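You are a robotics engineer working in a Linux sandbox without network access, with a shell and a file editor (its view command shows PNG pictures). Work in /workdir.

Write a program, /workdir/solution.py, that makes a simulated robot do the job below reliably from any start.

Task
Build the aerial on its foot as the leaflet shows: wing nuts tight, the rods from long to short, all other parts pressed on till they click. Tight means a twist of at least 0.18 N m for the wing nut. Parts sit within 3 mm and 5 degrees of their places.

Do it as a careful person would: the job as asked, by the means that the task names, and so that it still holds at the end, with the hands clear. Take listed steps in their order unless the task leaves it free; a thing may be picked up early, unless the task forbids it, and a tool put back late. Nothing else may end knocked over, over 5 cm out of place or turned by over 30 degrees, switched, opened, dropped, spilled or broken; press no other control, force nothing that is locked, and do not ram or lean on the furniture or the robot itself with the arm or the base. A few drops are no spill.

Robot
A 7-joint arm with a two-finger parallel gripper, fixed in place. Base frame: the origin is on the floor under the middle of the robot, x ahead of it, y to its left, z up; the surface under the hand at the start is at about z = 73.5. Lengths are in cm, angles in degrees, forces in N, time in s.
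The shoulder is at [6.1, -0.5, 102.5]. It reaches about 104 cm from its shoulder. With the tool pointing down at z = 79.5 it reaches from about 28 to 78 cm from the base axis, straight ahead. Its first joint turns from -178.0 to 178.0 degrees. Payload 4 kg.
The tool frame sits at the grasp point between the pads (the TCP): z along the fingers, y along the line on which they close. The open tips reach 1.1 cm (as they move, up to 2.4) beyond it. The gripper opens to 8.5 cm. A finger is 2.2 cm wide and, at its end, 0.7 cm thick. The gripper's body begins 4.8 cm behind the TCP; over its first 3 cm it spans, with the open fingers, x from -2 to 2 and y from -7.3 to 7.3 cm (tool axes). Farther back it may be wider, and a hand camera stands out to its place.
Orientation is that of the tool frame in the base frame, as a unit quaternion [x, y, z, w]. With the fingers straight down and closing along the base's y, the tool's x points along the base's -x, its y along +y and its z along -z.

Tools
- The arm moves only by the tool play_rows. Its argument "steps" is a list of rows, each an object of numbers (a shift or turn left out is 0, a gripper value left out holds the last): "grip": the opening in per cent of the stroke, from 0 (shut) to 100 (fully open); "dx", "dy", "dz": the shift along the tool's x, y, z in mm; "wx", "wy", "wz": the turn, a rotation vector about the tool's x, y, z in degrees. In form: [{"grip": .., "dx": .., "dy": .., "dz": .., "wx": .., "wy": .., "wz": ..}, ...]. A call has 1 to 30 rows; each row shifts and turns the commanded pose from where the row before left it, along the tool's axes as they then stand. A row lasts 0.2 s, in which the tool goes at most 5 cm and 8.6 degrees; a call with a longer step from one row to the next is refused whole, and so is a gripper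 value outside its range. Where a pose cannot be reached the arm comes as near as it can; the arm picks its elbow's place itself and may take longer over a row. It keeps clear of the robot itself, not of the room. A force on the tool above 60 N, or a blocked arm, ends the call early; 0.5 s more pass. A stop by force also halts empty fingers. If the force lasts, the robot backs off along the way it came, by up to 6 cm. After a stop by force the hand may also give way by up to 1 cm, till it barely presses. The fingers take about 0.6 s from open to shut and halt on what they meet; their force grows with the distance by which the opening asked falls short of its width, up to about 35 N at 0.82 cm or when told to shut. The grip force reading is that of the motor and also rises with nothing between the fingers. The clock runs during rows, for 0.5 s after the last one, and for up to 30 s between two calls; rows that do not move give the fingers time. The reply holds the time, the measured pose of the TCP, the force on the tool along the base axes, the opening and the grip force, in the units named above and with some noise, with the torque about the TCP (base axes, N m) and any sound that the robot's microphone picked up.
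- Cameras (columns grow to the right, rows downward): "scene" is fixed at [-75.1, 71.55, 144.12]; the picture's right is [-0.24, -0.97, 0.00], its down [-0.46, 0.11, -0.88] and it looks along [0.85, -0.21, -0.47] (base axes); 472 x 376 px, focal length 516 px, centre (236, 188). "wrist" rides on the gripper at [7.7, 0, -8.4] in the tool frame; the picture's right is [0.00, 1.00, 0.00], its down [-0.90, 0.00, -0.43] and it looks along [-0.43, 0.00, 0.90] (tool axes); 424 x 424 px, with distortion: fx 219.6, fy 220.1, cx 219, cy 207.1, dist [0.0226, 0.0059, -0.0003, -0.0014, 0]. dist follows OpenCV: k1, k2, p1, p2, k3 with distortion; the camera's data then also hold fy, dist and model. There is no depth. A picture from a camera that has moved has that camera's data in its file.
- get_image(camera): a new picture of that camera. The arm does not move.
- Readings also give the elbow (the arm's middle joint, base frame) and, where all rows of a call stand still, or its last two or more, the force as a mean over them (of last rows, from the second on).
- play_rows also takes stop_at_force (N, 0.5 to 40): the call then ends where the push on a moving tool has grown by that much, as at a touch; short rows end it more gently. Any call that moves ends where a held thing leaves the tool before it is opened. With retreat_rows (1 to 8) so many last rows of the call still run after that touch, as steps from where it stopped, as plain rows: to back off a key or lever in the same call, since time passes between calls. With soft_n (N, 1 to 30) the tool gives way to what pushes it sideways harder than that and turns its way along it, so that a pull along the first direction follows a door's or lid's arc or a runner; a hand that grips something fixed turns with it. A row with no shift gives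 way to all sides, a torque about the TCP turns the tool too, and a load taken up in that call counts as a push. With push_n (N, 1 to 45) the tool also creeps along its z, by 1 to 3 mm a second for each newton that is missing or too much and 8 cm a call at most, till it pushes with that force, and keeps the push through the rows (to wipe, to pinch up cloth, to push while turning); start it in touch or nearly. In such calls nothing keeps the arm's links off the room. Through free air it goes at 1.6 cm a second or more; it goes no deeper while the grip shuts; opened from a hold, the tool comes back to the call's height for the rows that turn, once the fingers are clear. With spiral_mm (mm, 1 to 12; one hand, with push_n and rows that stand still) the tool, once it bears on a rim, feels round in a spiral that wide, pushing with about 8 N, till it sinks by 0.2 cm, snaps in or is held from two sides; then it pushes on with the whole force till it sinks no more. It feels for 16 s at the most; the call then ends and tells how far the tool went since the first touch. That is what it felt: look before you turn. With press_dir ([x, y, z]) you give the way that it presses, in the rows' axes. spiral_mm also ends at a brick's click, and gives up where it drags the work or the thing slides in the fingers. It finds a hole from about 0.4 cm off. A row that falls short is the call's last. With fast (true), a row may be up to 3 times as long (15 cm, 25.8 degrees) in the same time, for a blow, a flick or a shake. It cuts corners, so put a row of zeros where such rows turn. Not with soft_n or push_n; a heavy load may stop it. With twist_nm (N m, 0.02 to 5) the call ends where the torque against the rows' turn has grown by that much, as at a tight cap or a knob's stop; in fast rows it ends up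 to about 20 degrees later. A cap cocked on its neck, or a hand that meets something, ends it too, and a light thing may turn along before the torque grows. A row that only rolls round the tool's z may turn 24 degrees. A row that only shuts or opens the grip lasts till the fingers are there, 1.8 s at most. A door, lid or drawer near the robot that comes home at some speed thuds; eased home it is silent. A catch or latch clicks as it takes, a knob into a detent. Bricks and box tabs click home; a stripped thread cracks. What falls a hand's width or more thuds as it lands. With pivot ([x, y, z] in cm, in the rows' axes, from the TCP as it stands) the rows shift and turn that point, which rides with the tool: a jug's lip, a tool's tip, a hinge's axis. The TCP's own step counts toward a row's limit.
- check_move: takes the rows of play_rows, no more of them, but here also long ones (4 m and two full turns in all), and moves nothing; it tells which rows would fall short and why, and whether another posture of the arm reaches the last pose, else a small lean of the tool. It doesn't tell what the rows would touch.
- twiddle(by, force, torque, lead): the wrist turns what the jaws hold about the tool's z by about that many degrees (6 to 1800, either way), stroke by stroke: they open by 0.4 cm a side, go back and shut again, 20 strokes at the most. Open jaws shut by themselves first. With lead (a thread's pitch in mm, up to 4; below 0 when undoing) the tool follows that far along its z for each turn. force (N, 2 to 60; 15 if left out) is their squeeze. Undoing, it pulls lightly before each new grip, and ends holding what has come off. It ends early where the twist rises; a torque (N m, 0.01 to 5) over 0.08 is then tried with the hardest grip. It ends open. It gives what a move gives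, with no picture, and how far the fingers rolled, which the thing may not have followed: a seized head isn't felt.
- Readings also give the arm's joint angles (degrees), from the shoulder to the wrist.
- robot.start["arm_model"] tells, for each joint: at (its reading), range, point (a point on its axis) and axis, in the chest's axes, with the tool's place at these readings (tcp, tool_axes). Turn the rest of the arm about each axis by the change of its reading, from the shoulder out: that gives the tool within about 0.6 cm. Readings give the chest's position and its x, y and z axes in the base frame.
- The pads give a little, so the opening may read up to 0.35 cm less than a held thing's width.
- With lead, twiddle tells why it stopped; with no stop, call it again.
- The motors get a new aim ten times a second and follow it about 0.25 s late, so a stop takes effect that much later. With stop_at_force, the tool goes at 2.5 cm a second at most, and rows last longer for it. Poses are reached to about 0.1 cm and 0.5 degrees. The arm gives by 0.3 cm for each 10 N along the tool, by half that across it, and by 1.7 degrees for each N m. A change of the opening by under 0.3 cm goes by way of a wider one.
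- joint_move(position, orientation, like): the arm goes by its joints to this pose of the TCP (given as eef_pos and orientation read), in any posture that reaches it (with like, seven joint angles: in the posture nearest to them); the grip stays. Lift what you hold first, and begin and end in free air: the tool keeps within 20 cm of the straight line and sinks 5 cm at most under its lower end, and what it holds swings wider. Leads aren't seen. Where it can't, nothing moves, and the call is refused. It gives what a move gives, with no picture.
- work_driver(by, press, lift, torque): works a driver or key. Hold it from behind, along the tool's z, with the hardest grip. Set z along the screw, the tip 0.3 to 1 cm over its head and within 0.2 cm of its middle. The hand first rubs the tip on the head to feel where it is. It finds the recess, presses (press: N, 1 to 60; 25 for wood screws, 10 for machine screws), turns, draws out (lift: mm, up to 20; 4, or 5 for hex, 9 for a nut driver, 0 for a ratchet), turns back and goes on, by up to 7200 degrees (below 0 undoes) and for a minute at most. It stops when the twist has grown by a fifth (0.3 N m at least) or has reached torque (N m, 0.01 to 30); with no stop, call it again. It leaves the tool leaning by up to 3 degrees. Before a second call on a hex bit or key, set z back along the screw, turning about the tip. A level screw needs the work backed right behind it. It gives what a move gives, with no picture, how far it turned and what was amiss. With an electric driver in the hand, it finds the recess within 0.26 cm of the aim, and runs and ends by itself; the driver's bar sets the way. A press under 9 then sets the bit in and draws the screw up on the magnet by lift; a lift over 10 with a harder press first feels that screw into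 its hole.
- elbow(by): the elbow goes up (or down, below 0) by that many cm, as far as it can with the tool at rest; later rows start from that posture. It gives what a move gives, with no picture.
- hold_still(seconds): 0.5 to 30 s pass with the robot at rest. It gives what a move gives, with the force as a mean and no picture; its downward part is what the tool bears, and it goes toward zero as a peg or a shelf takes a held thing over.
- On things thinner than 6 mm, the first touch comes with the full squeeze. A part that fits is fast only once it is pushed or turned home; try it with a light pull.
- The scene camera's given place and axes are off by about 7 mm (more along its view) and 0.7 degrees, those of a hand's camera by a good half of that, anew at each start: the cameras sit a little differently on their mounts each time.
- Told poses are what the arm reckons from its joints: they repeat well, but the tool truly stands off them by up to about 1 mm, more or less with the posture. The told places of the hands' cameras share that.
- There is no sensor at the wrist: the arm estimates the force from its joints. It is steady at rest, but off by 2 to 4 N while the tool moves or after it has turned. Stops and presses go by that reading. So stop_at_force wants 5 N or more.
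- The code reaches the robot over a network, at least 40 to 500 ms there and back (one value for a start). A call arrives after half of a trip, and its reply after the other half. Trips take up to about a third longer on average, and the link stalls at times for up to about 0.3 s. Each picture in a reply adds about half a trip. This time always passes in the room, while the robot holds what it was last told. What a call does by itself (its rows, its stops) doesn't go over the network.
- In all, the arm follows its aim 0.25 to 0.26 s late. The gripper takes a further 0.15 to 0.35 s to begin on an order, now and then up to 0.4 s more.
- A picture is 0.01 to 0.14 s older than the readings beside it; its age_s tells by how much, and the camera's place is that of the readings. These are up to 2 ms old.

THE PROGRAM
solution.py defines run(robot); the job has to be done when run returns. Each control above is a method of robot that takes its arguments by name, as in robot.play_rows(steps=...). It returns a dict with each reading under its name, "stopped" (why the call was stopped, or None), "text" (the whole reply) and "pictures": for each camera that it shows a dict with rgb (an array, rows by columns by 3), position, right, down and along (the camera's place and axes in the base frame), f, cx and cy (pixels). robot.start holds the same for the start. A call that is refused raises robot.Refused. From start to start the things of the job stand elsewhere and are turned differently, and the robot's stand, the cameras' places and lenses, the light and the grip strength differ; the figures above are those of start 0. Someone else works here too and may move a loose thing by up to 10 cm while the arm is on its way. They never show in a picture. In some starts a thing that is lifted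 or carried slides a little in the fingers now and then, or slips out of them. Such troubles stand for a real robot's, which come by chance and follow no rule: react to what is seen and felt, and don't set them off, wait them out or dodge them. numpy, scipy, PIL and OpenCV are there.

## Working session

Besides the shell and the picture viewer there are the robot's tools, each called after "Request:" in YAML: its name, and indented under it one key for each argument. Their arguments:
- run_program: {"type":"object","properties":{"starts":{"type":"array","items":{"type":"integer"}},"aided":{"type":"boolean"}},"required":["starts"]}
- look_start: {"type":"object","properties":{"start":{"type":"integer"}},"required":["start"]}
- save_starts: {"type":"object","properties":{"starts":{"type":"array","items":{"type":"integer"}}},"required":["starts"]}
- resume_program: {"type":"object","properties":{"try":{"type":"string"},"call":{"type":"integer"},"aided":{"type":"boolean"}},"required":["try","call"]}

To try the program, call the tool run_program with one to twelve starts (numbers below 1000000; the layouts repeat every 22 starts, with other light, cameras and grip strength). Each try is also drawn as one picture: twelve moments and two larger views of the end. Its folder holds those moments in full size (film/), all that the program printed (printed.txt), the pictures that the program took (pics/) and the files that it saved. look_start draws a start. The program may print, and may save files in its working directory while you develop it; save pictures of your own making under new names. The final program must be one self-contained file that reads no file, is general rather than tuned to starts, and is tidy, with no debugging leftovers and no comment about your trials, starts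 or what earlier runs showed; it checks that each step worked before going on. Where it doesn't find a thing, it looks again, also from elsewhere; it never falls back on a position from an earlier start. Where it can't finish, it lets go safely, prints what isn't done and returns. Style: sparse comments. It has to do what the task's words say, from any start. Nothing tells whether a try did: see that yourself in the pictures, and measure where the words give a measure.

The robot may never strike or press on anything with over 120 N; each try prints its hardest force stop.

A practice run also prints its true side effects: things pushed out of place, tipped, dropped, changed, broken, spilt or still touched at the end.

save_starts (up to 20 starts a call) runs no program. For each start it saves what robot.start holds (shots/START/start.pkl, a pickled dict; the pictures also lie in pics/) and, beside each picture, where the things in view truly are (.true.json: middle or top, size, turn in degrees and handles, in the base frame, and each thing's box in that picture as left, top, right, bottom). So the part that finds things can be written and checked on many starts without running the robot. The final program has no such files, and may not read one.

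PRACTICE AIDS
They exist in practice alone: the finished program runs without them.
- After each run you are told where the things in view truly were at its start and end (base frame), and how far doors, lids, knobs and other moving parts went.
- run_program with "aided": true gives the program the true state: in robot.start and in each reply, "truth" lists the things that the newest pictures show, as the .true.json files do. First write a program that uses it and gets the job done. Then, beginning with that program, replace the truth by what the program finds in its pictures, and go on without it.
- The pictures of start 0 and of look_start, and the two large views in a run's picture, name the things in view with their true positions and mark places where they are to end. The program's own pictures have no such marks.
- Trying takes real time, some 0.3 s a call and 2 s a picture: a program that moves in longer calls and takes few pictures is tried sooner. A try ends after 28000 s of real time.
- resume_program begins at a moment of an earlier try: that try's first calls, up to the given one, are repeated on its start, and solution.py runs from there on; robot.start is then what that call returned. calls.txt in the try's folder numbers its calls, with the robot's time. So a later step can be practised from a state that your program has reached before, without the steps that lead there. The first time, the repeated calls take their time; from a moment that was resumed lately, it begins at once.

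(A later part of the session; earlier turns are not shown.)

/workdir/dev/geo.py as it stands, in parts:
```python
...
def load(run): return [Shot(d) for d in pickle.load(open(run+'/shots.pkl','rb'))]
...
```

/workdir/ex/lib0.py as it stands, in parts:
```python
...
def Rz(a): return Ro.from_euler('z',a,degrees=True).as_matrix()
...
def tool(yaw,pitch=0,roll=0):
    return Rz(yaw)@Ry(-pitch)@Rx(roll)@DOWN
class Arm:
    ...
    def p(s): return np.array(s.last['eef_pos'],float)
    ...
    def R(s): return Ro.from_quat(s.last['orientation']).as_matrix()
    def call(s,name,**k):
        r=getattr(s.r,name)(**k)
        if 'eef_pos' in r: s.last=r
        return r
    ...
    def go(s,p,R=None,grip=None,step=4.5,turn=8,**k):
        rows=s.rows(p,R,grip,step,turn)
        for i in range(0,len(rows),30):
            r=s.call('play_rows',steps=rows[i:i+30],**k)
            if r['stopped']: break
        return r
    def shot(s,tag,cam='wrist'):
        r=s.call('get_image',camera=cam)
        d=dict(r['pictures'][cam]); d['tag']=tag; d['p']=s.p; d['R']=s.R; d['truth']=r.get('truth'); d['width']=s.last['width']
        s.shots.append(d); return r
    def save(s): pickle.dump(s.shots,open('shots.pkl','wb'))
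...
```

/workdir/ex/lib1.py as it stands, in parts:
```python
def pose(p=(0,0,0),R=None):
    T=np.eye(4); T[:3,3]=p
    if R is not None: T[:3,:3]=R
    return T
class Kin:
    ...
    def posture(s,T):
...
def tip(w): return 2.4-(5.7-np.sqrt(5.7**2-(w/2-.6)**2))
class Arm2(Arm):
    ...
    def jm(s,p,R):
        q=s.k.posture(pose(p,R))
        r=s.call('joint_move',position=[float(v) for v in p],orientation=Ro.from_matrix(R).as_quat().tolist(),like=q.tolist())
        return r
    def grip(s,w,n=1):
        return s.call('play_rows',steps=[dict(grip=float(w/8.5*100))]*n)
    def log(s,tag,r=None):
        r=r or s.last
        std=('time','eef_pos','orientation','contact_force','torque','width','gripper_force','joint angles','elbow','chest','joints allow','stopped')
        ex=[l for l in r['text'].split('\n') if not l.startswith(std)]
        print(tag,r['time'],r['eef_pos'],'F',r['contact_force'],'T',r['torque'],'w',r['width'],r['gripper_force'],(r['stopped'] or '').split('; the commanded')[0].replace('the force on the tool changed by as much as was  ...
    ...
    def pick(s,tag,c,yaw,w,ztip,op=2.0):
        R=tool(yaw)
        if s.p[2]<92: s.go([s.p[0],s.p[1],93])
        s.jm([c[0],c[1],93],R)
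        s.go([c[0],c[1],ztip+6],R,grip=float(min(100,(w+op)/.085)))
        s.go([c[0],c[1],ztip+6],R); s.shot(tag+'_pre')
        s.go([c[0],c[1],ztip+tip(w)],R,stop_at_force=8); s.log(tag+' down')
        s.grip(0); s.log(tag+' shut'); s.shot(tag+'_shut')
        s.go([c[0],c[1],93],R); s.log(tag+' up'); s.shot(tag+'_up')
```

Request:
resume_program:
  try: "007_start0"
  call: 113
  aided: true

```text
start 0: the program ran to its end; ended at 400 s after 22 calls; force stops 0; side effects: none; picture: runs/011_start0/film.png
truly, at the start (base frame, cm): aerial foot middle [45.2, 37.1, 80.0], turned -45.0 degrees; boom saddle middle [33.8, 44.8, 75.3], turned -45.0 degrees; aerial boom middle [35.3, 27.2, 75.3], turned -45.0 degrees; clamp plate middle [50.8, 50.8, 75.0], turned -146.0 degrees; wing nut middle [39.2, 61.3, 75.5], turned 92.0 degrees; wing nut middle [61.5, 30.9, 75.5], turned -167.0 degrees; reflector rod middle [24.2, 63.9, 75.7], turned -32.0 degrees; dipole loop middle [12.9, 71.4, 74.7], turned 122.0 degrees; balun block middle [39.4, 53.9, 75.6], turned 143.0 degrees; dipole cover middle [32.3, 57.4, 75.3], turned 169.0 degrees; long director rod middle [61.7, 5.6, 75.7], turned -60.0 degrees; long director rod middle [66.1, 20.7, 75.7], turned -45.0 degrees; medium director rod middle [63.2, 25.8, 75.7], turned 138.0 degrees; medium director rod middle [75.3, 20.9, 75.7], turned 141.0 degrees; short director rod middle [75.5, 7.2, 75.7], turned 142.0 degrees; short director rod middle [84.4, 3.9, 74.6], turned 126.0 degrees
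truly, at the end (base frame, cm): aerial foot middle [45.2, 37.1, 80.0], turned -45.0 degrees; boom saddle middle [45.2, 37.2, 81.9], turned -45.0 degrees; aerial boom middle [44.5, 38.0, 82.7], turned -45.0 degrees; clamp plate middle [45.2, 37.2, 83.9], turned 135.0 degrees; wing nut middle [43.4, 35.3, 85.6], turned -63.0 degrees; wing nut middle [46.9, 38.9, 85.4], turned 126.0 degrees; reflector rod middle [24.2, 63.9, 75.7], turned -33.0 degrees; dipole loop middle [12.9, 71.4, 74.7], turned 122.0 degrees; balun block middle [39.4, 53.9, 75.6], turned 143.0 degrees; dipole cover middle [32.3, 57.4, 75.3], turned 169.0 degrees; long director rod middle [61.7, 5.6, 75.7], turned -60.0 degrees; long director rod middle [66.1, 20.7, 75.7], turned -45.0 degrees; medium director rod middle [63.2, 25.8, 75.7], turned 138.0 degrees; medium director rod middle [75.3, 20.9, 75.7], turned 141.0 degrees; short director rod middle [75.5, 7.2, 75.7], turned 142.0 degrees; short director rod middle [84.4, 3.9, 74.6], turned 126.0 degrees
tw 25.5 234.0 [43.43, 35.35, 87.55] F [-0.2, -2.5, -2.0] T [0.44, -0.09, 0.1] w 4.4 0.1  ['mean force: [0.23, -2.57, -1.87]', 'fingers rolled: 830.0', 'strokes: 6']
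[('aerial', -45.0, 0, 74.6), ('clamp ', 135.0, 0, 83.5), ('wing n', -63.0, 0, 84.7)] [68.5, 42.3, 43.0, 87.7, -30.5, 62.3, -173.1]
nut down 253.0 [61.5, 30.84, 77.3] F [-0.7, 0.3, 1.2] T [0.13, -0.1, -0.07] w 5.0 0.1  
nut shut 254.2 [61.51, 30.91, 77.25] F [0.4, -0.8, 1.6] T [0.17, 0.05, 0.23] w 2.95 35.0  ['mean force: [0.36, -0.73, 1.26]']
nut up 255.8 [61.47, 30.9, 93.02] F [1.2, 1.4, -0.5] T [-0.26, 0.46, 0.04] w 2.95 35.1  
over 259.6 [46.97, 38.88, 88.71] F [1.2, 1.1, 2.2] T [0.07, 0.18, -0.07] w 2.95 34.8  
in 263.6 [46.96, 38.9, 87.64] F [-1.5, -0.1, -0.2] T [-0.17, -0.3, 0.02] w 2.95 35.3 stopped in row 16: FORCE 
[('aerial', -45.0, 0, 74.6), ('clamp ', 135.0, 0, 83.5), ('wing n', -63.0, 0, 84.7), ('wing n', -135.0, 0, 85.0)] [42.6, 43.1, -1.4, 74.7, 1.0, 62.4, 91.3]
tw 25.3 328.2 [46.89, 38.88, 87.41] F [-0.1, -1.0, -2.2] T [-0.03, -0.33, -0.03] w 4.4 0.1  ['mean force: [0.39, -0.97, -2.33]', 'fingers rolled: 1010.0', 'strokes: 6']
[('aerial', -45.0, 0, 74.6), ('clamp ', 135.0, 0, 83.5), ('wing n', -63.0, 0, 84.7), ('wing n', -65.0, 0, 84.7)] [65.8, 47.8, 42.6, 76.6, -32.0, 67.6, -175.5]
tw 35.0 399.9 [46.95, 38.95, 87.06] F [-1.4, -0.7, -0.5] T [-0.14, -0.23, 0.14] w 4.4 0.0  ['mean force: [-1.58, -0.28, -0.65]', 'fingers rolled: 890.0', 'strokes: 6']
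[('aerial', -45.0, 0, 74.6), ('clamp ', 135.0, 0, 83.5), ('wing n', -63.0, 0, 84.7), ('wing n', 126.0, 0, 84.5)] [63.3, 47.2, 37.6, 75.8, -28.4, 66.7, -168.5]
```

```bash
cd /workdir; tail -3 runs/011*/calls.txt
```

```text
133 328.4 s get_image
134 399.9 s twiddle
135 400.0 s get_image
```

```bash
cd /workdir; cat > ex/e7.py <<'E'
def run(robot):
    a=Arm2(robot)
    Z=np.array([0,0,1.])
    def yaw(): return round(np.degrees(np.arctan2(-a.R[1,0],-a.R[0,0])),1)
    def nut(): 
        T=a.shot('n')['truth']; return [(t['name'][:6],t['yaw'],t['tilt'],t['foot_top_z'][0]) for t in T if t['centre'][2]>79 and t['name'] in('wing nut','aerial foot','clamp plate')]
    def tr(name,high=True,cam='scene'):
        T=a.shot('t',cam)['truth']; return [t for t in T if t['name'] in name and (t['centre'][2]>79)==high]
    def show(names,cam='wrist'): print('   ',[(t['name'][:9],t['centre'],t['yaw'],t['tilt']) for t in tr(names,True,cam)])
    try:
        F=np.array([45.16,37.11,74.6]); u=Rz(-44.6)@[1,0,0]; v=Rz(-44.6)@[0,1,0]
        a.call('twiddle',by=260,lead=1.0,torque=.3); a.log('tw %s'%yaw()); print(nut())
        for k,z in ((0,87.45),(1,87.15),(0,87.15)):
            y=[n[1] for n in nut() if n[0]=='wing n']; y=y[min(k,len(y)-1)]
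            a.go(a.p+3*Z)
            y=(y+90+180)%180-180
            P=F+(2*k-1)*2.5*v; R=tool(y)
            a.jm(P+Z*16,R); a.go([P[0],P[1],z],R,step=.5,stop_at_force=8); a.log('at')
            for i in range(3):
                r=a.call('twiddle',by=1800,lead=1.0,torque=.3); a.log('tw %s'%yaw()); print(nut())
                if r['stopped'] or r['strokes']<5: print(r['text'].split('chest axes')[1]); break
        a.go(a.p+6*Z); show(('aerial boom','aerial foot'))
        for name,w,zt,s,seat in (('dipole loop',3.6,1.0,-14.2,8.0),('reflector rod',1.8,1.05,-20,8.0),('balun block',1.9,1.25,-14.2,9.4),('dipole cover',3.6,.3,-14.2,10.5),('long director rod',1.8,1.05,-8.8,8.0)):
            t=tr((name,),False)[0]
            a.pick(name[:4]+name[-3:],t['centre'],(t['yaw']+90+220)%180-220,w,t['foot_top_z'][0]+zt)
            b=tr(('aerial boom',))[0]; y=-44.8; u=Rz(y)@[1,0,0]
            P=np.array([45.2,37.17,74.6])+u*s; R=tool(y-90); h=zt+tip(w)
            a.jm(P+Z*19,R); a.go(P+Z*(seat+1.6+h),R); a.go(P+Z*(seat+1.6+h),R); a.shot(name+'_over'); show((name,'aerial boom'))
            a.go(P+Z*(seat-.7+h),R,step=.1,stop_at_force=6); a.log('in %.2f'%(74.6+seat+h)); a.shot(name+'_in'); show((name,'aerial boom','aerial foot'))
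            for f in (6,10,15,22):
                r=a.call('play_rows',steps=[{}]*8,push_n=f); a.log('push %d'%f); show((name,'aerial boom','aerial foot'))
                if 'click' in r['text'] or a.p[2]<74.6+seat+h-.6: break
            a.go(a.p+.1*Z); a.grip(w+1.5); a.go(P+Z*15,R); a.shot(name+'_on'); show((name,'aerial boom','aerial foot'))
    finally: a.save()
E
cat ex/lib0.py ex/lib1.py ex/e7.py > solution.py
```

```text
(no output)
```

Request:
resume_program:
  try: "011_start0"
  call: 135
  aided: true

```text
start 0: the program crashed; ended at 554 s after 25 calls; force stops 0; side effects: none; picture: runs/012_start0/film.png
truly, at the start (base frame, cm): aerial foot middle [45.2, 37.1, 80.0], turned -45.0 degrees; boom saddle middle [33.8, 44.8, 75.3], turned -45.0 degrees; aerial boom middle [35.3, 27.2, 75.3], turned -45.0 degrees; clamp plate middle [50.8, 50.8, 75.0], turned -146.0 degrees; wing nut middle [39.2, 61.3, 75.5], turned 92.0 degrees; wing nut middle [61.5, 30.9, 75.5], turned -167.0 degrees; reflector rod middle [24.2, 63.9, 75.7], turned -32.0 degrees; dipole loop middle [12.9, 71.4, 74.7], turned 122.0 degrees; balun block middle [39.4, 53.9, 75.6], turned 143.0 degrees; dipole cover middle [32.3, 57.4, 75.3], turned 169.0 degrees; long director rod middle [61.7, 5.6, 75.7], turned -60.0 degrees; long director rod middle [66.1, 20.7, 75.7], turned -45.0 degrees; medium director rod middle [63.2, 25.8, 75.7], turned 138.0 degrees; medium director rod middle [75.3, 20.9, 75.7], turned 141.0 degrees; short director rod middle [75.5, 7.2, 75.7], turned 142.0 degrees; short director rod middle [84.4, 3.9, 74.6], turned 126.0 degrees
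truly, at the end (base frame, cm): aerial foot middle [45.8, 35.3, 80.0], turned -29.0 degrees; boom saddle middle [45.9, 35.3, 81.9], turned -29.0 degrees; aerial boom middle [44.9, 35.9, 82.7], turned -29.0 degrees; clamp plate middle [45.9, 35.3, 83.9], turned 151.0 degrees; wing nut middle [44.6, 33.1, 85.3], turned 57.0 degrees; wing nut middle [47.0, 37.5, 85.3], turned -144.0 degrees; reflector rod middle [24.2, 63.9, 75.7], turned -33.0 degrees; dipole loop middle [12.9, 71.4, 74.7], turned 122.0 degrees; balun block middle [39.4, 53.9, 75.6], turned 143.0 degrees; dipole cover middle [32.3, 57.4, 75.3], turned 169.0 degrees; long director rod middle [61.7, 5.6, 75.7], turned -60.0 degrees; long director rod middle [66.1, 20.7, 75.7], turned -45.0 degrees; medium director rod middle [63.2, 25.8, 75.7], turned 138.0 degrees; medium director rod middle [75.3, 20.9, 75.7], turned 141.0 degrees; short director rod middle [75.5, 7.2, 75.7], turned 142.0 degrees; short director rod middle [84.4, 3.9, 74.6], turned 126.0 degrees
, -160.0, 0, 84.4)]
tw -152.8 533.6 [43.39, 35.34, 87.03] F [-0.5, 0.3, 1.6] T [-0.19, 0.11, -0.41] w 1.4 34.7 the grip shut on nothing ['mean force: [-0.64, 0.26, 1.64]', 'fingers rolled: 180.0', 'strokes: 2']
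[('aerial', -45.0, 0, 74.6), ('clamp ', 135.0, 0, 83.5), ('wing n', 23.0, 0, 84.4), ('wing n', -160.0, 0, 84.4)]
: [[1.0, 0.0, 0.0], [0.0, 1.0, 0.0], [0.0, 0.0, 1.0]]
fingers rolled: 180.0
strokes: 2
stopped: the grip shut on nothing
at 541.0 [46.68, 38.79, 87.76] F [-1.6, -0.3, 3.9] T [0.09, -0.23, 0.09] w 0.0 28.3 stopped in row 8: FORCE 
tw -72.9 543.1 [46.67, 38.79, 87.77] F [-1.9, -0.7, 2.7] T [0.16, -0.24, 0.18] w 0.0 27.5 the jaws are shut, and hold nothing ['mean force: [-1.91, -0.75, 2.78]', 'fingers rolled: 0.0', 'strokes: 0']
[('aerial', -29.0, 0, 74.6), ('clamp ', 151.0, 0, 83.5), ('wing n', 57.0, 0, 84.4)]
: [[1.0, 0.0, 0.0], [0.0, 1.0, 0.0], [0.0, 0.0, 1.0]]
fingers rolled: 0.0
strokes: 0
stopped: the jaws are shut, and hold nothing
at 549.5 [43.37, 35.28, 87.09] F [-0.5, -0.3, 1.2] T [0.06, -0.09, 0.0] w 0.0 27.7  
tw -32.9 551.6 [43.37, 35.29, 87.14] F [-0.4, -0.7, 1.2] T [0.09, -0.08, 0.0] w 0.0 28.0 the jaws are shut, and hold nothing ['mean force: [-0.33, -0.5, 1.12]', 'fingers rolled: 0.0', 'strokes: 0']
[('aerial', -29.0, 0, 74.6), ('clamp ', 151.0, 0, 83.5), ('wing n', 57.0, 0, 84.4), ('wing n', -144.0, 0, 84.4)]
: [[1.0, 0.0, 0.0], [0.0, 1.0, 0.0], [0.0, 0.0, 1.0]]
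fingers rolled: 0.0
strokes: 0
stopped: the jaws are shut, and hold nothing
    [('aerial fo', [45.8, 35.3, 80.0], -29.0, 0), ('aerial bo', [44.9, 35.9, 82.7], -29.0, 0)]
Traceback (most recent call last):
  File "solution.py", line 140, in run
    a.pick(name[:4]+name[-3:],t['centre'],(t['yaw']+90+220)%180-220,w,t['foot_top_z'][0]+zt)
    ~~~~~~^^^^^^^^^^^^^^^^^^^^^^^^^^^^^^^^^^^^^^^^^^^^^^^^^^^^^^^^^^^^^^^^^^^^^^^^^^^^^^^^^^
  File "solution.py", line 110, in pick
    s.jm([c[0],c[1],93],R)
    ~~~~^^^^^^^^^^^^^^^^^^
  File "solution.py", line 95, in jm
    r=s.call('joint_move',position=[float(v) for v in p],orientation=Ro.from_matrix(R).as_quat().tolist(),like=q.tolist())
                                                                                                               ^^^^^^^^
AttributeError: 'NoneType' object has no attribute 'tolist'
```

```bash
cd /workdir; grep -vE ' (down|up) ' runs/012*/printed.txt | cut -c1-260 | sed 's/ T \[[^]]*\]//'
```

```text
tw 134.7 429.8 [46.92, 38.93, 86.99] F [-1.4, -1.2, -0.4] w 4.4 0.2  ['mean force: [-1.51, -0.98, -0.77]', 'fingers rolled: 260.0', 'strokes: 3']
[('aerial', -45.0, 0, 74.6), ('clamp ', 135.0, 1, 83.5), ('wing n', -63.0, 0, 84.7), ('wing n', -134.0, 0, 84.4)]
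at 437.1 [43.41, 35.37, 87.45] F [-1.3, 0.7, 0.5] w 4.4 0.2  
tw 27.2 500.0 [43.45, 35.38, 87.28] F [-1.0, -0.8, -1.8] w 4.4 0.1  ['mean force: [-1.0, -0.94, -1.58]', 'fingers rolled: 900.0', 'strokes: 6']
[('aerial', -45.0, 0, 74.6), ('clamp ', 135.0, 0, 83.5), ('wing n', 117.0, 0, 84.4), ('wing n', -160.0, 0, 84.4)]
tw -152.8 533.6 [43.39, 35.34, 87.03] F [-0.5, 0.3, 1.6] w 1.4 34.7 the grip shut on nothing ['mean force: [-0.64, 0.26, 1.64]', 'fingers rolled: 180.0', 'strokes: 2']
[('aerial', -45.0, 0, 74.6), ('clamp ', 135.0, 0, 83.5), ('wing n', 23.0, 0, 84.4), ('wing n', -160.0, 0, 84.4)]
: [[1.0, 0.0, 0.0], [0.0, 1.0, 0.0], [0.0, 0.0, 1.0]]
fingers rolled: 180.0
strokes: 2
stopped: the grip shut on nothing
at 541.0 [46.68, 38.79, 87.76] F [-1.6, -0.3, 3.9] w 0.0 28.3 stopped in row 8: FORCE 
tw -72.9 543.1 [46.67, 38.79, 87.77] F [-1.9, -0.7, 2.7] w 0.0 27.5 the jaws are shut, and hold nothing ['mean force: [-1.91, -0.75, 2.78]', 'fingers rolled: 0.0', 'strokes: 0']
[('aerial', -29.0, 0, 74.6), ('clamp ', 151.0, 0, 83.5), ('wing n', 57.0, 0, 84.4)]
: [[1.0, 0.0, 0.0], [0.0, 1.0, 0.0], [0.0, 0.0, 1.0]]
fingers rolled: 0.0
strokes: 0
stopped: the jaws are shut, and hold nothing
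at 549.5 [43.37, 35.28, 87.09] F [-0.5, -0.3, 1.2] w 0.0 27.7  
tw -32.9 551.6 [43.37, 35.29, 87.14] F [-0.4, -0.7, 1.2] w 0.0 28.0 the jaws are shut, and hold nothing ['mean force: [-0.33, -0.5, 1.12]', 'fingers rolled: 0.0', 'strokes: 0']
[('aerial', -29.0, 0, 74.6), ('clamp ', 151.0, 0, 83.5), ('wing n', 57.0, 0, 84.4), ('wing n', -144.0, 0, 84.4)]
: [[1.0, 0.0, 0.0], [0.0, 1.0, 0.0], [0.0, 0.0, 1.0]]
fingers rolled: 0.0
strokes: 0
stopped: the jaws are shut, and hold nothing
    [('aerial fo', [45.8, 35.3, 80.0], -29.0, 0), ('aerial bo', [44.9, 35.9, 82.7], -29.0, 0)]
Traceback (most recent call last):
  File "solution.py", line 140, in run
    a.pick(name[:4]+name[-3:],t['centre'],(t['yaw']+90+220)%180-220,w,t['foot_top_z'][0]+zt)
    ~~~~~~^^^^^^^^^^^^^^^^^^^^^^^^^^^^^^^^^^^^^^^^^^^^^^^^^^^^^^^^^^^^^^^^^^^^^^^^^^^^^^^^^^
  File "solution.py", line 110, in pick
    s.jm([c[0],c[1],93],R)
    ~~~~^^^^^^^^^^^^^^^^^^
  File "solution.py", line 95, in jm
    r=s.call('joint_move',position=[float(v) for v in p],orientation=Ro.from_matrix(R).as_quat().tolist(),like=q.tolist())
                                                                                                               ^^^^^^^^
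AttributeError: 'NoneType' object has no attribute 'tolist'
```

```bash
cd /workdir; python3 - <<'E'
s=open('ex/lib1.py').read()
s=s.replace("        s.jm([c[0],c[1],93],R)\n","        d=np.array([c[0]-6,c[1]]); hv=np.r_[[6,0]+d*min(1,63/np.linalg.norm(d)),93]\n        s.jm(hv,R)\n").replace("s.go([c[0],c[1],93],R); s.log(tag+' up')","s.go(s.p+[0,0,3],R); s.go(hv,R); s.log(tag+' up')")
open('ex/lib1.py','w').write(s)
s=open('ex/e7.py').read()
i=s.index("        a.call('twiddle',by=260"); j=s.index("        a.go(a.p+6*Z); show")
s=s[:i]+'''        a.go(a.p+3*Z); P=F-2.5*v; R=tool(-153); R=tool(27)
        a.jm(P+Z*16,R); a.go([P[0],P[1],87.45],R,step=.5,stop_at_force=8,grip=3.7/.085); a.log('at'); print(a.last['joint angles'])
        for i in range(10):
            w=a.grip(2.5)['width']
            r=a.call('play_rows',steps=[dict(wz=22.5,dz=.0625)]*8,twist_nm=.7); a.log('turn %d %s %s'%(i,w,yaw()))
            if r['stopped'] or r['width']<2.8: break
            if i==1: print(r['joint angles'])
            a.grip(3.6)
            r=a.call('play_rows',steps=[dict(wz=-22.5)]*8)
            if i==1: print(r['joint angles'])
        a.grip(3.6); N=nut(); print(N)
        y=[n[1] for n in N if n[0]=='wing n'][0]; y=(y+200)%180-200
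        p=np.r_[P[:2],a.p[2]]; a.go(p+2*Z); a.jm(p+2*Z,tool(y)); a.go(p,tool(y),step=.5); a.grip(0); a.log('hub %s'%yaw())
        for i in range(22):
            r=a.call('play_rows',steps=[dict(wz=3.)]*2+[{}]); a.log('more %s Tz %s'%(yaw(),r['torque'][2]))
            N=nut(); print(N[:3])
            if abs(N[0][1]+45)>5 or 'crack' in r['text']: break
        for k in range(3): r=a.call('hold_still',seconds=.5); print('hold',r['torque'])
        a.grip(3.6)
        for k in range(3): r=a.call('hold_still',seconds=.5); print('open',r['torque'])
        print(nut())
'''+s[j:]
s=s.replace("b=tr(('aerial boom',))[0]; y=-44.8; u=Rz(y)@[1,0,0]\n            P=np.array([45.2,37.17,74.6])+u*s; R=tool(y-90); h=zt+tip(w)",
"""b=tr(('aerial boom',))[0]; y=b['yaw']; u=Rz(y)@[1,0,0]
            P=np.r_[b['centre'][:2],74.6]+u*(s+1.07); R=tool(y-90); h=zt+tip(w)
            if 'rod' in name or 'loop' in name:
                a.jm(P+Z*19,R); a.go(P+Z*(seat+1.6+h)-Rz(y)@[0,4,0]+u*3,R); P=hole(a,P); Pd=P if 'loop' in name else Pd
            else: P=Pd""")
s=s.replace("            a.jm(P+Z*19,R); a.go(P+Z*(seat+1.6+h),R);","            if not ('rod' in name or 'loop' in name): a.jm(P+Z*19,R)\n            a.go(P+Z*(seat+1.6+h),R);")
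s='''
def hole(a,P):
    a.call('hold_still',seconds=.5)
    d=a.shot('hole')['pictures']['wrist']
    K=np.array([[d['f'],0,d['cx']],[0,d['fy'],d['cy']],[0,0,1]])
    T=pose(d['position'],np.array([d['right'],d['down'],d['along']]).T)@pose([.293,.163,.401],Ro.from_rotvec([.115,.196,.3],degrees=True).as_matrix())
    g=np.arange(-30,31)*.02; X,Y=np.meshgrid(g,g); Q=np.stack([P[0]+X,P[1]+Y,0*X+83.52],-1).reshape(-1,3)
    Q=(Q-T[:3,3])@T[:3,:3]
    uv=cv2.projectPoints(Q,np.zeros(3),np.zeros(3),K,np.array(d['dist']))[0].reshape(61,61,2).astype(np.float32)
    im=cv2.remap(d['rgb'][...,2].astype(np.float32),uv[...,0],uv[...,1],cv2.INTER_LINEAR)
    t=(np.hypot(X,Y)>.3).astype(np.float32)[12:-12,12:-12]
    m=cv2.matchTemplate(im,t,cv2.TM_CCOEFF_NORMED); j,i=np.unravel_index(m.argmax(),m.shape)
    print('hole off',(i-12)*.02,(j-12)*.02,m.max())
    return P+[(i-12)*.02,(j-12)*.02,0]
'''+s
open('ex/e7.py','w').write(s)
E
cat ex/lib0.py ex/lib1.py ex/e7.py > solution.py; python3 -c "
exec(open('solution.py').read())
k=Kin(pickle.load(open('shots/0/start.pkl','rb')))
for y in (27,-20,-200): print(k.posture(pose([43.4,35.3,90.6],tool(y))))
"
```

```text
[ 35.92273731  35.62539516 -12.          84.30308227   7.9691685
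  60.91213495 157.33891223]
[ 4.31689141e+01  3.48441083e+01  0.00000000e+00  8.46068354e+01
 -2.34085825e-04  6.05576557e+01  1.16793023e+02]
[ 4.31532372e+01  3.48487265e+01  0.00000000e+00  8.45981614e+01
 -2.40010482e-04  6.05617081e+01 -6.31912976e+01]
```

Request:
resume_program:
  try: "011_start0"
  call: 135
  aided: true

```text
start 0: the program ran to its end; ended at 692 s after 255 calls; force stops 0; side effects: none; picture: runs/013_start0/film.png
truly, at the start (base frame, cm): aerial foot middle [45.2, 37.1, 80.0], turned -45.0 degrees; boom saddle middle [33.8, 44.8, 75.3], turned -45.0 degrees; aerial boom middle [35.3, 27.2, 75.3], turned -45.0 degrees; clamp plate middle [50.8, 50.8, 75.0], turned -146.0 degrees; wing nut middle [39.2, 61.3, 75.5], turned 92.0 degrees; wing nut middle [61.5, 30.9, 75.5], turned -167.0 degrees; reflector rod middle [24.2, 63.9, 75.7], turned -32.0 degrees; dipole loop middle [12.9, 71.4, 74.7], turned 122.0 degrees; balun block middle [39.4, 53.9, 75.6], turned 143.0 degrees; dipole cover middle [32.3, 57.4, 75.3], turned 169.0 degrees; long director rod middle [61.7, 5.6, 75.7], turned -60.0 degrees; long director rod middle [66.1, 20.7, 75.7], turned -45.0 degrees; medium director rod middle [63.2, 25.8, 75.7], turned 138.0 degrees; medium director rod middle [75.3, 20.9, 75.7], turned 141.0 degrees; short director rod middle [75.5, 7.2, 75.7], turned 142.0 degrees; short director rod middle [84.4, 3.9, 74.6], turned 126.0 degrees
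truly, at the end (base frame, cm): aerial foot middle [43.0, 42.5, 80.0], turned -24.0 degrees; boom saddle middle [43.1, 42.5, 81.9], turned -25.0 degrees; aerial boom middle [42.1, 43.0, 82.7], turned -24.0 degrees; clamp plate middle [43.1, 42.5, 83.9], turned 156.0 degrees; wing nut middle [42.0, 40.2, 85.2], turned -130.0 degrees; wing nut middle [44.1, 44.8, 85.4], turned 143.0 degrees; reflector rod middle [17.2, 50.4, 75.5], turned -175.0 degrees; dipole loop middle [36.1, 39.1, 80.5], turned 162.0 degrees; balun block middle [39.4, 53.9, 75.6], turned 143.0 degrees; dipole cover middle [34.1, 51.7, 76.4], turned -74.0 degrees; long director rod middle [34.2, 43.7, 81.6], turned -115.0 degrees; long director rod middle [66.1, 20.7, 75.7], turned -45.0 degrees; medium director rod middle [63.2, 25.8, 75.7], turned 138.0 degrees; medium director rod middle [75.3, 20.9, 75.7], turned 141.0 degrees; short director rod middle [75.5, 7.2, 75.7], turned 142.0 degrees; short director rod middle [84.4, 3.9, 74.6], turned 126.0 degrees
, 0)]
in 87.67 649.4 [36.58, 48.1, 87.06] F [1.6, -2.0, 3.8] T [0.2, 0.22, 0.02] w 3.6 34.3  
    [('aerial fo', [43.0, 42.5, 80.0], -24.0, 0), ('aerial bo', [42.1, 43.0, 82.7], -24.0, 0), ('dipole co', [36.6, 48.1, 85.3], 156.0, 0)]
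push 6 652.0 [36.59, 48.11, 86.69] F [2.2, -1.9, 3.7] T [0.17, 0.22, 0.05] w 3.6 35.2  ['mean force: [1.95, -1.71, 3.96]']
    [('aerial fo', [43.0, 42.5, 80.0], -24.0, 0), ('aerial bo', [42.1, 43.0, 82.7], -24.0, 0), ('dipole co', [36.6, 48.1, 84.9], 156.0, 0)]
    [('aerial fo', [43.0, 42.5, 80.0], -24.0, 0), ('aerial bo', [42.1, 43.0, 82.7], -24.0, 0)]
longrod down 664.6 [61.67, 5.55, 78.08] F [-1.5, -1.4, 3.4] T [0.24, -0.02, 0.21] w 3.79 0.1  
longrod shut 666.0 [61.67, 5.55, 78.07] F [-1.2, -0.7, 3.4] T [0.15, 0.04, 0.18] w 1.81 34.7  ['mean force: [-1.2, -1.12, 3.52]']
longrod up 668.2 [61.68, 5.66, 93.02] F [-0.7, 0.0, -0.5] T [0.01, 0.2, 0.25] w 1.81 34.8  
hole off 0.1 -0.02 0.9220148
    [('aerial bo', [42.1, 43.0, 82.7], -24.0, 0), ('long dire', [35.0, 46.1, 85.3], -24.0, 0)]
in 86.04 678.3 [35.09, 46.15, 87.56] F [0.7, -0.7, 1.9] T [0.06, 0.22, -0.05] w 1.81 35.0 stopped in row 6: FORCE 
    [('aerial fo', [43.0, 42.5, 80.0], -24.0, 0), ('aerial bo', [42.1, 43.0, 82.7], -24.0, 0), ('long dire', [35.1, 46.1, 85.2], -24.0, 0)]
push 6 680.9 [35.08, 46.15, 87.55] F [0.1, 0.0, 4.0] T [0.03, 0.09, -0.08] w 1.81 34.7  ['mean force: [-0.02, -1.6, 5.3]']
    [('aerial fo', [43.0, 42.5, 80.0], -24.0, 0), ('aerial bo', [42.1, 43.0, 82.7], -24.0, 0), ('long dire', [35.1, 46.1, 85.2], -24.0, 0)]
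push 10 683.3 [35.08, 46.16, 87.51] F [-0.4, -0.5, 9.5] T [-0.17, 0.06, 0.02] w 1.81 34.7  ['mean force: [-0.78, -1.05, 9.19]']
    [('aerial fo', [43.0, 42.5, 80.0], -24.0, 0), ('aerial bo', [42.1, 43.0, 82.7], -24.0, 0), ('long dire', [35.1, 46.1, 85.1], -24.0, 1)]
push 15 685.7 [35.15, 46.29, 87.46] F [-2.5, 1.2, 14.5] T [-0.46, -0.25, -0.01] w 1.81 35.1  ['mean force: [-1.79, -0.93, 14.0]']
    [('aerial fo', [43.0, 42.5, 80.0], -24.0, 0), ('aerial bo', [42.1, 43.0, 82.7], -25.0, 0), ('long dire', [35.2, 46.3, 85.1], -24.0, 1)]
push 22 688.1 [35.35, 46.78, 87.12] F [-0.9, 5.3, 21.9] T [-0.59, -0.79, 0.14] w 1.81 34.7  ['mean force: [-1.36, 4.59, 18.39]']
    [('aerial fo', [43.0, 42.5, 80.0], -24.0, 0), ('aerial bo', [42.1, 43.0, 82.7], -24.0, 0), ('long dire', [35.4, 46.8, 84.7], -24.0, 2)]
    [('aerial fo', [43.0, 42.5, 80.0], -24.0, 0), ('aerial bo', [42.1, 43.0, 82.7], -24.0, 0), ('long dire', [34.2, 43.7, 81.6], -115.0, 82)]
```

```bash
cd /workdir; grep -vE ' (down|up) ' runs/013*/printed.txt | sed "s/ T \[[^]]*\]//; s/'//g; s/aerial //g; s/\.0,/,/g" | cut -c1-200 
```

```text
at 420.1 [43.46, 35.31, 87.41] F [-1, 0.5, 1.9] w 3.72 0.1  
[35.7, 37.9, -12.1, 86.8, 8.7, 56.1, 157.0]
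turn 0 2.95 -153.2 424.4 [43.4, 35.32, 87.41] F [-1.9, -4, 2.8] w 2.95 13.9  
turn 1 2.95 -153.3 432.4 [43.42, 35.32, 87.33] F [-3.1, -3.9, 2.1] w 2.95 14.0  
[81.7, 59.4, 79.8, 89, -59.1, 81.6, 29.0]
[14.6, 48.7, -53.1, 86, 41.3, 65.8, 131.4]
turn 2 2.95 -153.5 440.8 [43.36, 35.31, 87.27] F [-4, -6.1, 1.5] w 2.95 13.4  
turn 3 2.95 -153.3 449.1 [43.43, 35.32, 87.19] F [-4.5, -3.6, 0.9] w 2.95 13.7  
turn 4 2.95 -153.4 457.3 [43.38, 35.28, 87.15] F [-5.2, -3.9, 2.8] w 2.95 14.0  
turn 5 2.95 -153.0 465.6 [43.45, 35.35, 87.07] F [-1.1, 1.3, 4.2] w 2.95 12.5  
turn 6 2.95 -8.8 472.7 [43.32, 35.28, 86.79] F [-0.3, -1.5, -0.4] w 2.44 0.0 stopped in row 3: the held thing left the tool 
[(aerial, -45, 0, 74.6), (clamp , 135, 1, 83.4), (wing n, -49, 0, 84.4), (wing n, 126, 0, 84.5)]
hub -48.8 480.6 [43.46, 35.26, 86.88] F [-3.6, -2.5, 3.3] w 1.4 34.7  [mean force: [-3.26, -2.08, 2.85]]
more -54.9 Tz 0.05 481.9 [43.47, 35.25, 86.9] F [-5.5, -2.9, 2.7] w 1.4 34.9  
[(aerial, -45, 0, 74.6), (clamp , 135, 1, 83.4), (wing n, -53, 0, 84.4)]
more -61.0 Tz -0.24 483.3 [43.47, 35.24, 86.94] F [-3.7, -3.1, 4.3] w 1.4 34.8  
[(aerial, -45, 0, 74.6), (clamp , 135, 1, 83.4), (wing n, -53, 0, 84.4)]
more -66.9 Tz 0.01 484.7 [43.46, 35.22, 86.95] F [-2.4, -4.9, 3.4] w 1.36 35.1  
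[(aerial, -45, 0, 74.6), (clamp , 135, 1, 83.4), (wing n, -53, 0, 84.4)]
more -72.9 Tz -0.03 486.1 [43.46, 35.22, 86.97] F [-3.5, -5.1, 2.9] w 1.32 34.7  
[(aerial, -45, 0, 74.6), (clamp , 135, 1, 83.4), (wing n, -53, 0, 84.4)]
more -78.7 Tz -0.02 487.6 [43.44, 35.24, 86.97] F [-5.3, -5.6, 2.3] w 1.32 35.0  
[(aerial, -45, 0, 74.6), (clamp , 135, 1, 83.4), (wing n, -58, 0, 84.4)]
more -84.7 Tz 0.1 489.0 [43.44, 35.25, 86.97] F [-3.6, -5.7, 1.5] w 1.32 34.5  
[(aerial, -45, 0, 74.6), (clamp , 135, 1, 83.4), (wing n, -63, 0, 84.4)]
more -91.0 Tz 0.22 490.4 [43.42, 35.24, 86.97] F [-4.1, -4.7, 1.7] w 1.32 34.6  
[(aerial, -45, 0, 74.6), (clamp , 135, 1, 83.4), (wing n, -69, 0, 84.4)]
more -96.5 Tz 0.36 491.8 [43.42, 35.25, 86.97] F [-4.1, -5.1, 3.8] w 1.32 34.8  
[(aerial, -45, 0, 74.6), (clamp , 135, 1, 83.4), (wing n, -74, 0, 84.4)]
more -102.3 Tz 0.15 493.2 [43.42, 35.25, 86.97] F [-3.9, -6.4, 5.0] w 1.32 34.9  
[(aerial, -45, 0, 74.6), (clamp , 135, 1, 83.4), (wing n, -80, 0, 84.4)]
more -108.4 Tz 0.14 494.6 [43.42, 35.27, 86.95] F [-4.7, -3.4, 5.7] w 1.32 34.7  
[(aerial, -45, 0, 74.6), (clamp , 135, 1, 83.4), (wing n, -86, 0, 84.4)]
more -114.4 Tz 0.43 496.0 [43.41, 35.28, 86.95] F [-4.5, -3.5, 4.4] w 1.32 34.7  
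[(aerial, -45, 0, 74.6), (clamp , 135, 1, 83.4), (wing n, -91, 0, 84.3)]
more -120.1 Tz 0.34 497.4 [43.4, 35.29, 86.95] F [-4.8, -3.4, 4.1] w 1.36 34.8  
[(aerial, -45, 0, 74.6), (clamp , 135, 1, 83.4), (wing n, -97, 0, 84.3)]
more -126.3 Tz 0.47 498.8 [43.4, 35.3, 86.95] F [-2.9, -4.8, 3.7] w 1.36 35.1  
[(aerial, -45, 0, 74.6), (clamp , 135, 1, 83.4), (wing n, -103, 0, 84.3)]
more -131.8 Tz 0.54 500.2 [43.39, 35.31, 86.95] F [-2.7, -4.7, 1.8] w 1.36 35.0  
[(aerial, -45, 0, 74.6), (clamp , 135, 1, 83.4), (wing n, -108, 0, 84.3)]
more -137.8 Tz 0.49 501.7 [43.39, 35.32, 86.95] F [-6.3, -7, 4.2] w 1.36 34.3  
[(aerial, -45, 0, 74.6), (clamp , 135, 1, 83.4), (wing n, -114, 0, 84.3)]
more -143.6 Tz 0.52 503.1 [43.4, 35.31, 86.97] F [-6.5, -6.6, 3.7] w 1.36 34.9  
[(aerial, -45, 0, 74.6), (clamp , 135, 1, 83.4), (wing n, -119, 0, 84.3)]
more -149.5 Tz 0.52 504.5 [43.4, 35.32, 86.97] F [-5.8, -5.8, 2.8] w 1.4 34.1  
[(aerial, -45, 0, 74.6), (clamp , 135, 1, 83.4), (wing n, -125, 0, 84.3)]
more -155.8 Tz 0.85 505.9 [43.4, 35.32, 86.97] F [-6.9, -3.1, 6.2] w 1.4 34.6  
[(aerial, -45, 0, 74.6), (clamp , 135, 1, 83.4), (wing n, -130, 0, 84.3)]
more -161.4 Tz 0.71 507.3 [43.4, 35.33, 86.97] F [-6.5, -3.9, 3.5] w 1.4 34.7  
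[(aerial, -45, 0, 74.6), (clamp , 135, 1, 83.4), (wing n, -136, 0, 84.3)]
more -167.1 Tz 0.88 508.7 [43.4, 35.34, 86.97] F [-5.7, -5.6, 4.9] w 1.4 35.1  
[(aerial, -45, 0, 74.6), (clamp , 135, 1, 83.4), (wing n, -141, 0, 84.3)]
more -173.2 Tz 0.92 510.1 [43.4, 35.36, 86.96] F [-6, -4.7, 2.3] w 1.44 34.6  
[(aerial, -45, 0, 74.6), (clamp , 135, 1, 83.4), (wing n, -147, 0, 84.3)]
more -179.3 Tz 1.01 511.5 [43.48, 35.53, 86.95] F [-4.2, -1.7, 2.8] w 1.44 34.4  
[(aerial, -50, 0, 74.6), (clamp , 130, 1, 83.4), (wing n, -153, 0, 84.3)]
hold [0.59, -0.03, 0.74]
hold [0.45, 0.05, 0.68]
hold [0.5, -0.13, 0.59]
open [0.22, 0.31, 0.04]
open [0.22, 0.36, 0.02]
open [0.24, 0.38, -0.03]
[(aerial, -50, 0, 74.6), (clamp , 130, 1, 83.4), (wing n, -155, 0, 84.3), (wing n, 120, 0, 84.5)]
    [(fo, [45.5, 37.2, 80.0], -50, 0), (bo, [44.9, 38.1, 82.7], -51, 0)]
dipooop shut 531.7 [12.91, 71.35, 76.74] F [0.1, 0.8, 1.4] w 3.6 34.9  [mean force: [0.06, 0.57, 1.28]]
hole off -0.08 -0.2 0.92225313
    [(bo, [44.9, 38.1, 82.7], -51, 0), (dipole lo, [36.6, 48.1, 85.5], 129, 0)]
in 85.87 547.6 [36.53, 48.14, 85.97] F [-2.1, 1, -0.1] w 3.6 34.6 stopped in row 19: FORCE [heard: snap]
    [(fo, [45.5, 37.2, 80.0], -50, 0), (bo, [44.9, 38.1, 82.7], -51, 0), (dipole lo, [36.6, 48.2, 84.0], 129, 0)]
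push 6 550.2 [36.54, 48.14, 85.96] F [-2.8, -0.1, 5.6] w 3.6 35.0  [mean force: [-3.25, 0.4, 5.04]]
    [(fo, [45.5, 37.2, 80.0], -50, 0), (bo, [44.9, 38.1, 82.7], -51, 0), (dipole lo, [36.6, 48.2, 83.9], 129, 0)]
push 10 552.6 [36.55, 48.15, 85.96] F [-3.2, -0.2, 7.1] w 3.6 35.4  [mean force: [-3.8, -1.16, 9.0]]
    [(fo, [45.5, 37.2, 80.0], -50, 0), (bo, [44.9, 38.1, 82.7], -51, 0), (dipole lo, [36.6, 48.2, 83.9], 129, 0)]
push 15 555.0 [36.56, 48.16, 85.96] F [-5.3, -2.3, 14.4] w 3.6 35.3  [mean force: [-5.24, -2.13, 13.7]]
    [(fo, [45.5, 37.2, 80.1], -51, 0), (bo, [44.9, 38.1, 82.7], -51, 0), (dipole lo, [36.6, 48.2, 83.9], 129, 0)]
push 22 557.4 [36.56, 48.34, 85.79] F [-8, -2.7, 21.4] w 3.6 34.5  [mean force: [-7.17, -2.49, 20.23]]
    [(fo, [45.4, 37.2, 80.2], -51, 1), (bo, [44.8, 38.1, 82.8], -51, 1), (dipole lo, [36.6, 48.4, 83.8], 128, 1)]
    [(fo, [45.4, 37.1, 80.0], -51, 0), (bo, [44.8, 38, 82.7], -51, 0), (dipole lo, [36.7, 48.3, 84.0], 128, 0)]
reflrod shut 572.4 [24.34, 63.89, 77.97] F [-1.6, -0.4, 1.7] w 1.81 35.0  [mean force: [-1.47, -0.34, 1.98]]
hole off 0.16 0.04 0.920047
    [(bo, [44.8, 38, 82.7], -51, 0), (reflector, [33, 52.7, 85.3], -51, 0)]
in 86.04 586.3 [33.06, 52.76, 86.17] F [3.7, 0.9, 3.0] w 1.81 34.6 stopped in row 17: FORCE 
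    [(fo, [45.4, 37.1, 80.0], -51, 0), (bo, [44.8, 38, 82.7], -51, 0), (reflector, [33, 52.8, 83.9], -51, 0)]
push 6 589.0 [33.06, 52.8, 86.06] F [2.9, 2.9, 5.8] w 1.81 35.0  [mean force: [3.51, 2.79, 5.0], heard: snap]
    [(fo, [45.4, 37.1, 80.0], -51, 0), (bo, [44.8, 38, 82.7], -51, 0), (reflector, [33, 52.8, 83.8], -51, 0)]
push 10 591.4 [33.05, 52.8, 86.05] F [2, 1.8, 9.0] w 1.81 34.8  [mean force: [2.29, 1.72, 9.06]]
    [(fo, [45.4, 37.1, 80.1], -51, 0), (bo, [44.8, 38, 82.7], -51, 0), (reflector, [33, 52.8, 83.8], -51, 0)]
push 15 593.8 [32.93, 52.92, 85.77] F [0.2, 2.8, 14.1] w 1.81 34.7  [mean force: [0.91, 1.94, 13.02]]
    [(fo, [45.3, 37.2, 80.2], -51, 1), (bo, [44.7, 38.1, 82.8], -51, 1), (reflector, [32.9, 52.9, 83.5], -51, 1)]
push 22 596.2 [32.66, 53.21, 84.66] F [-2.2, 5, 17.4] w 1.88 34.2  [mean force: [-2.09, 5.18, 16.57]]
    [(fo, [45.2, 37.4, 80.4], -51, 3), (bo, [44.5, 38.4, 83.0], -51, 5), (reflector, [32.7, 53.2, 82.5], -51, 5)]
    [(fo, [45.4, 37.1, 80.0], -51, 0), (bo, [44.8, 38, 82.8], -51, 1), (reflector, [33, 52.7, 83.8], -51, 1)]
baluock shut 608.7 [39.72, 53.92, 81.47] F [-0.4, -9.9, 3.0] w 0.92 31.2  [mean force: [0.17, -7.61, 4.14]]
    [(bo, [42.1, 43, 82.7], -24, 0)]
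in 87.64 620.4 [36.62, 48.05, 86.95] F [0.8, 2.8, 1.3] w 0.69 31.1  
    [(fo, [43, 42.5, 80.0], -24, 0), (bo, [42.1, 43, 82.7], -24, 0)]
push 6 623.0 [36.66, 48.09, 85.89] F [0.8, 0.6, 1.3] w 0.69 30.9  [mean force: [1.05, 1.04, 1.15]]
    [(fo, [43, 42.5, 80.0], -24, 0), (bo, [42.1, 43, 82.7], -24, 0)]
    [(fo, [43, 42.5, 80.0], -24, 0), (bo, [42.1, 43, 82.7], -24, 0)]
dipover shut 636.3 [32.41, 57.38, 77.15] F [-0.6, 0.7, 0.7] w 3.6 35.6  [mean force: [-0.62, 0.57, 0.56]]
    [(bo, [42.1, 43, 82.7], -24, 0), (dipole co, [36.6, 48, 87.4], 156, 0)]
in 87.67 649.4 [36.58, 48.1, 87.06] F [1.6, -2, 3.8] w 3.6 34.3  
    [(fo, [43, 42.5, 80.0], -24, 0), (bo, [42.1, 43, 82.7], -24, 0), (dipole co, [36.6, 48.1, 85.3], 156, 0)]
push 6 652.0 [36.59, 48.11, 86.69] F [2.2, -1.9, 3.7] w 3.6 35.2  [mean force: [1.95, -1.71, 3.96]]
    [(fo, [43, 42.5, 80.0], -24, 0), (bo, [42.1, 43, 82.7], -24, 0), (dipole co, [36.6, 48.1, 84.9], 156, 0)]
    [(fo, [43, 42.5, 80.0], -24, 0), (bo, [42.1, 43, 82.7], -24, 0)]
longrod shut 666.0 [61.67, 5.55, 78.07] F [-1.2, -0.7, 3.4] w 1.81 34.7  [mean force: [-1.2, -1.12, 3.52]]
hole off 0.1 -0.02 0.9220148
    [(bo, [42.1, 43, 82.7], -24, 0), (long dire, [35, 46.1, 85.3], -24, 0)]
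in 86.04 678.3 [35.09, 46.15, 87.56] F [0.7, -0.7, 1.9] w 1.81 35.0 stopped in row 6: FORCE 
    [(fo, [43, 42.5, 80.0], -24, 0), (bo, [42.1, 43, 82.7], -24, 0), (long dire, [35.1, 46.1, 85.2], -24, 0)]
push 6 680.9 [35.08, 46.15, 87.55] F [0.1, 0, 4.0] w 1.81 34.7  [mean force: [-0.02, -1.6, 5.3]]
    [(fo, [43, 42.5, 80.0], -24, 0), (bo, [42.1, 43, 82.7], -24, 0), (long dire, [35.1, 46.1, 85.2], -24, 0)]
push 10 683.3 [35.08, 46.16, 87.51] F [-0.4, -0.5, 9.5] w 1.81 34.7  [mean force: [-0.78, -1.05, 9.19]]
    [(fo, [43, 42.5, 80.0], -24, 0), (bo, [42.1, 43, 82.7], -24, 0), (long dire, [35.1, 46.1, 85.1], -24, 1)]
push 15 685.7 [35.15, 46.29, 87.46] F [-2.5, 1.2, 14.5] w 1.81 35.1  [mean force: [-1.79, -0.93, 14.0]]
    [(fo, [43, 42.5, 80.0], -24, 0), (bo, [42.1, 43, 82.7], -25, 0), (long dire, [35.2, 46.3, 85.1], -24, 1)]
push 22 688.1 [35.35, 46.78, 87.12] F [-0.9, 5.3, 21.9] w 1.81 34.7  [mean force: [-1.36, 4.59, 18.39]]
    [(fo, [43, 42.5, 80.0], -24, 0), (bo, [42.1, 43, 82.7], -24, 0), (long dire, [35.4, 46.8, 84.7], -24, 2)]
    [(fo, [43, 42.5, 80.0], -24, 0), (bo, [42.1, 43, 82.7], -24, 0), (long dire, [34.2, 43.7, 81.6], -115, 82)]
```

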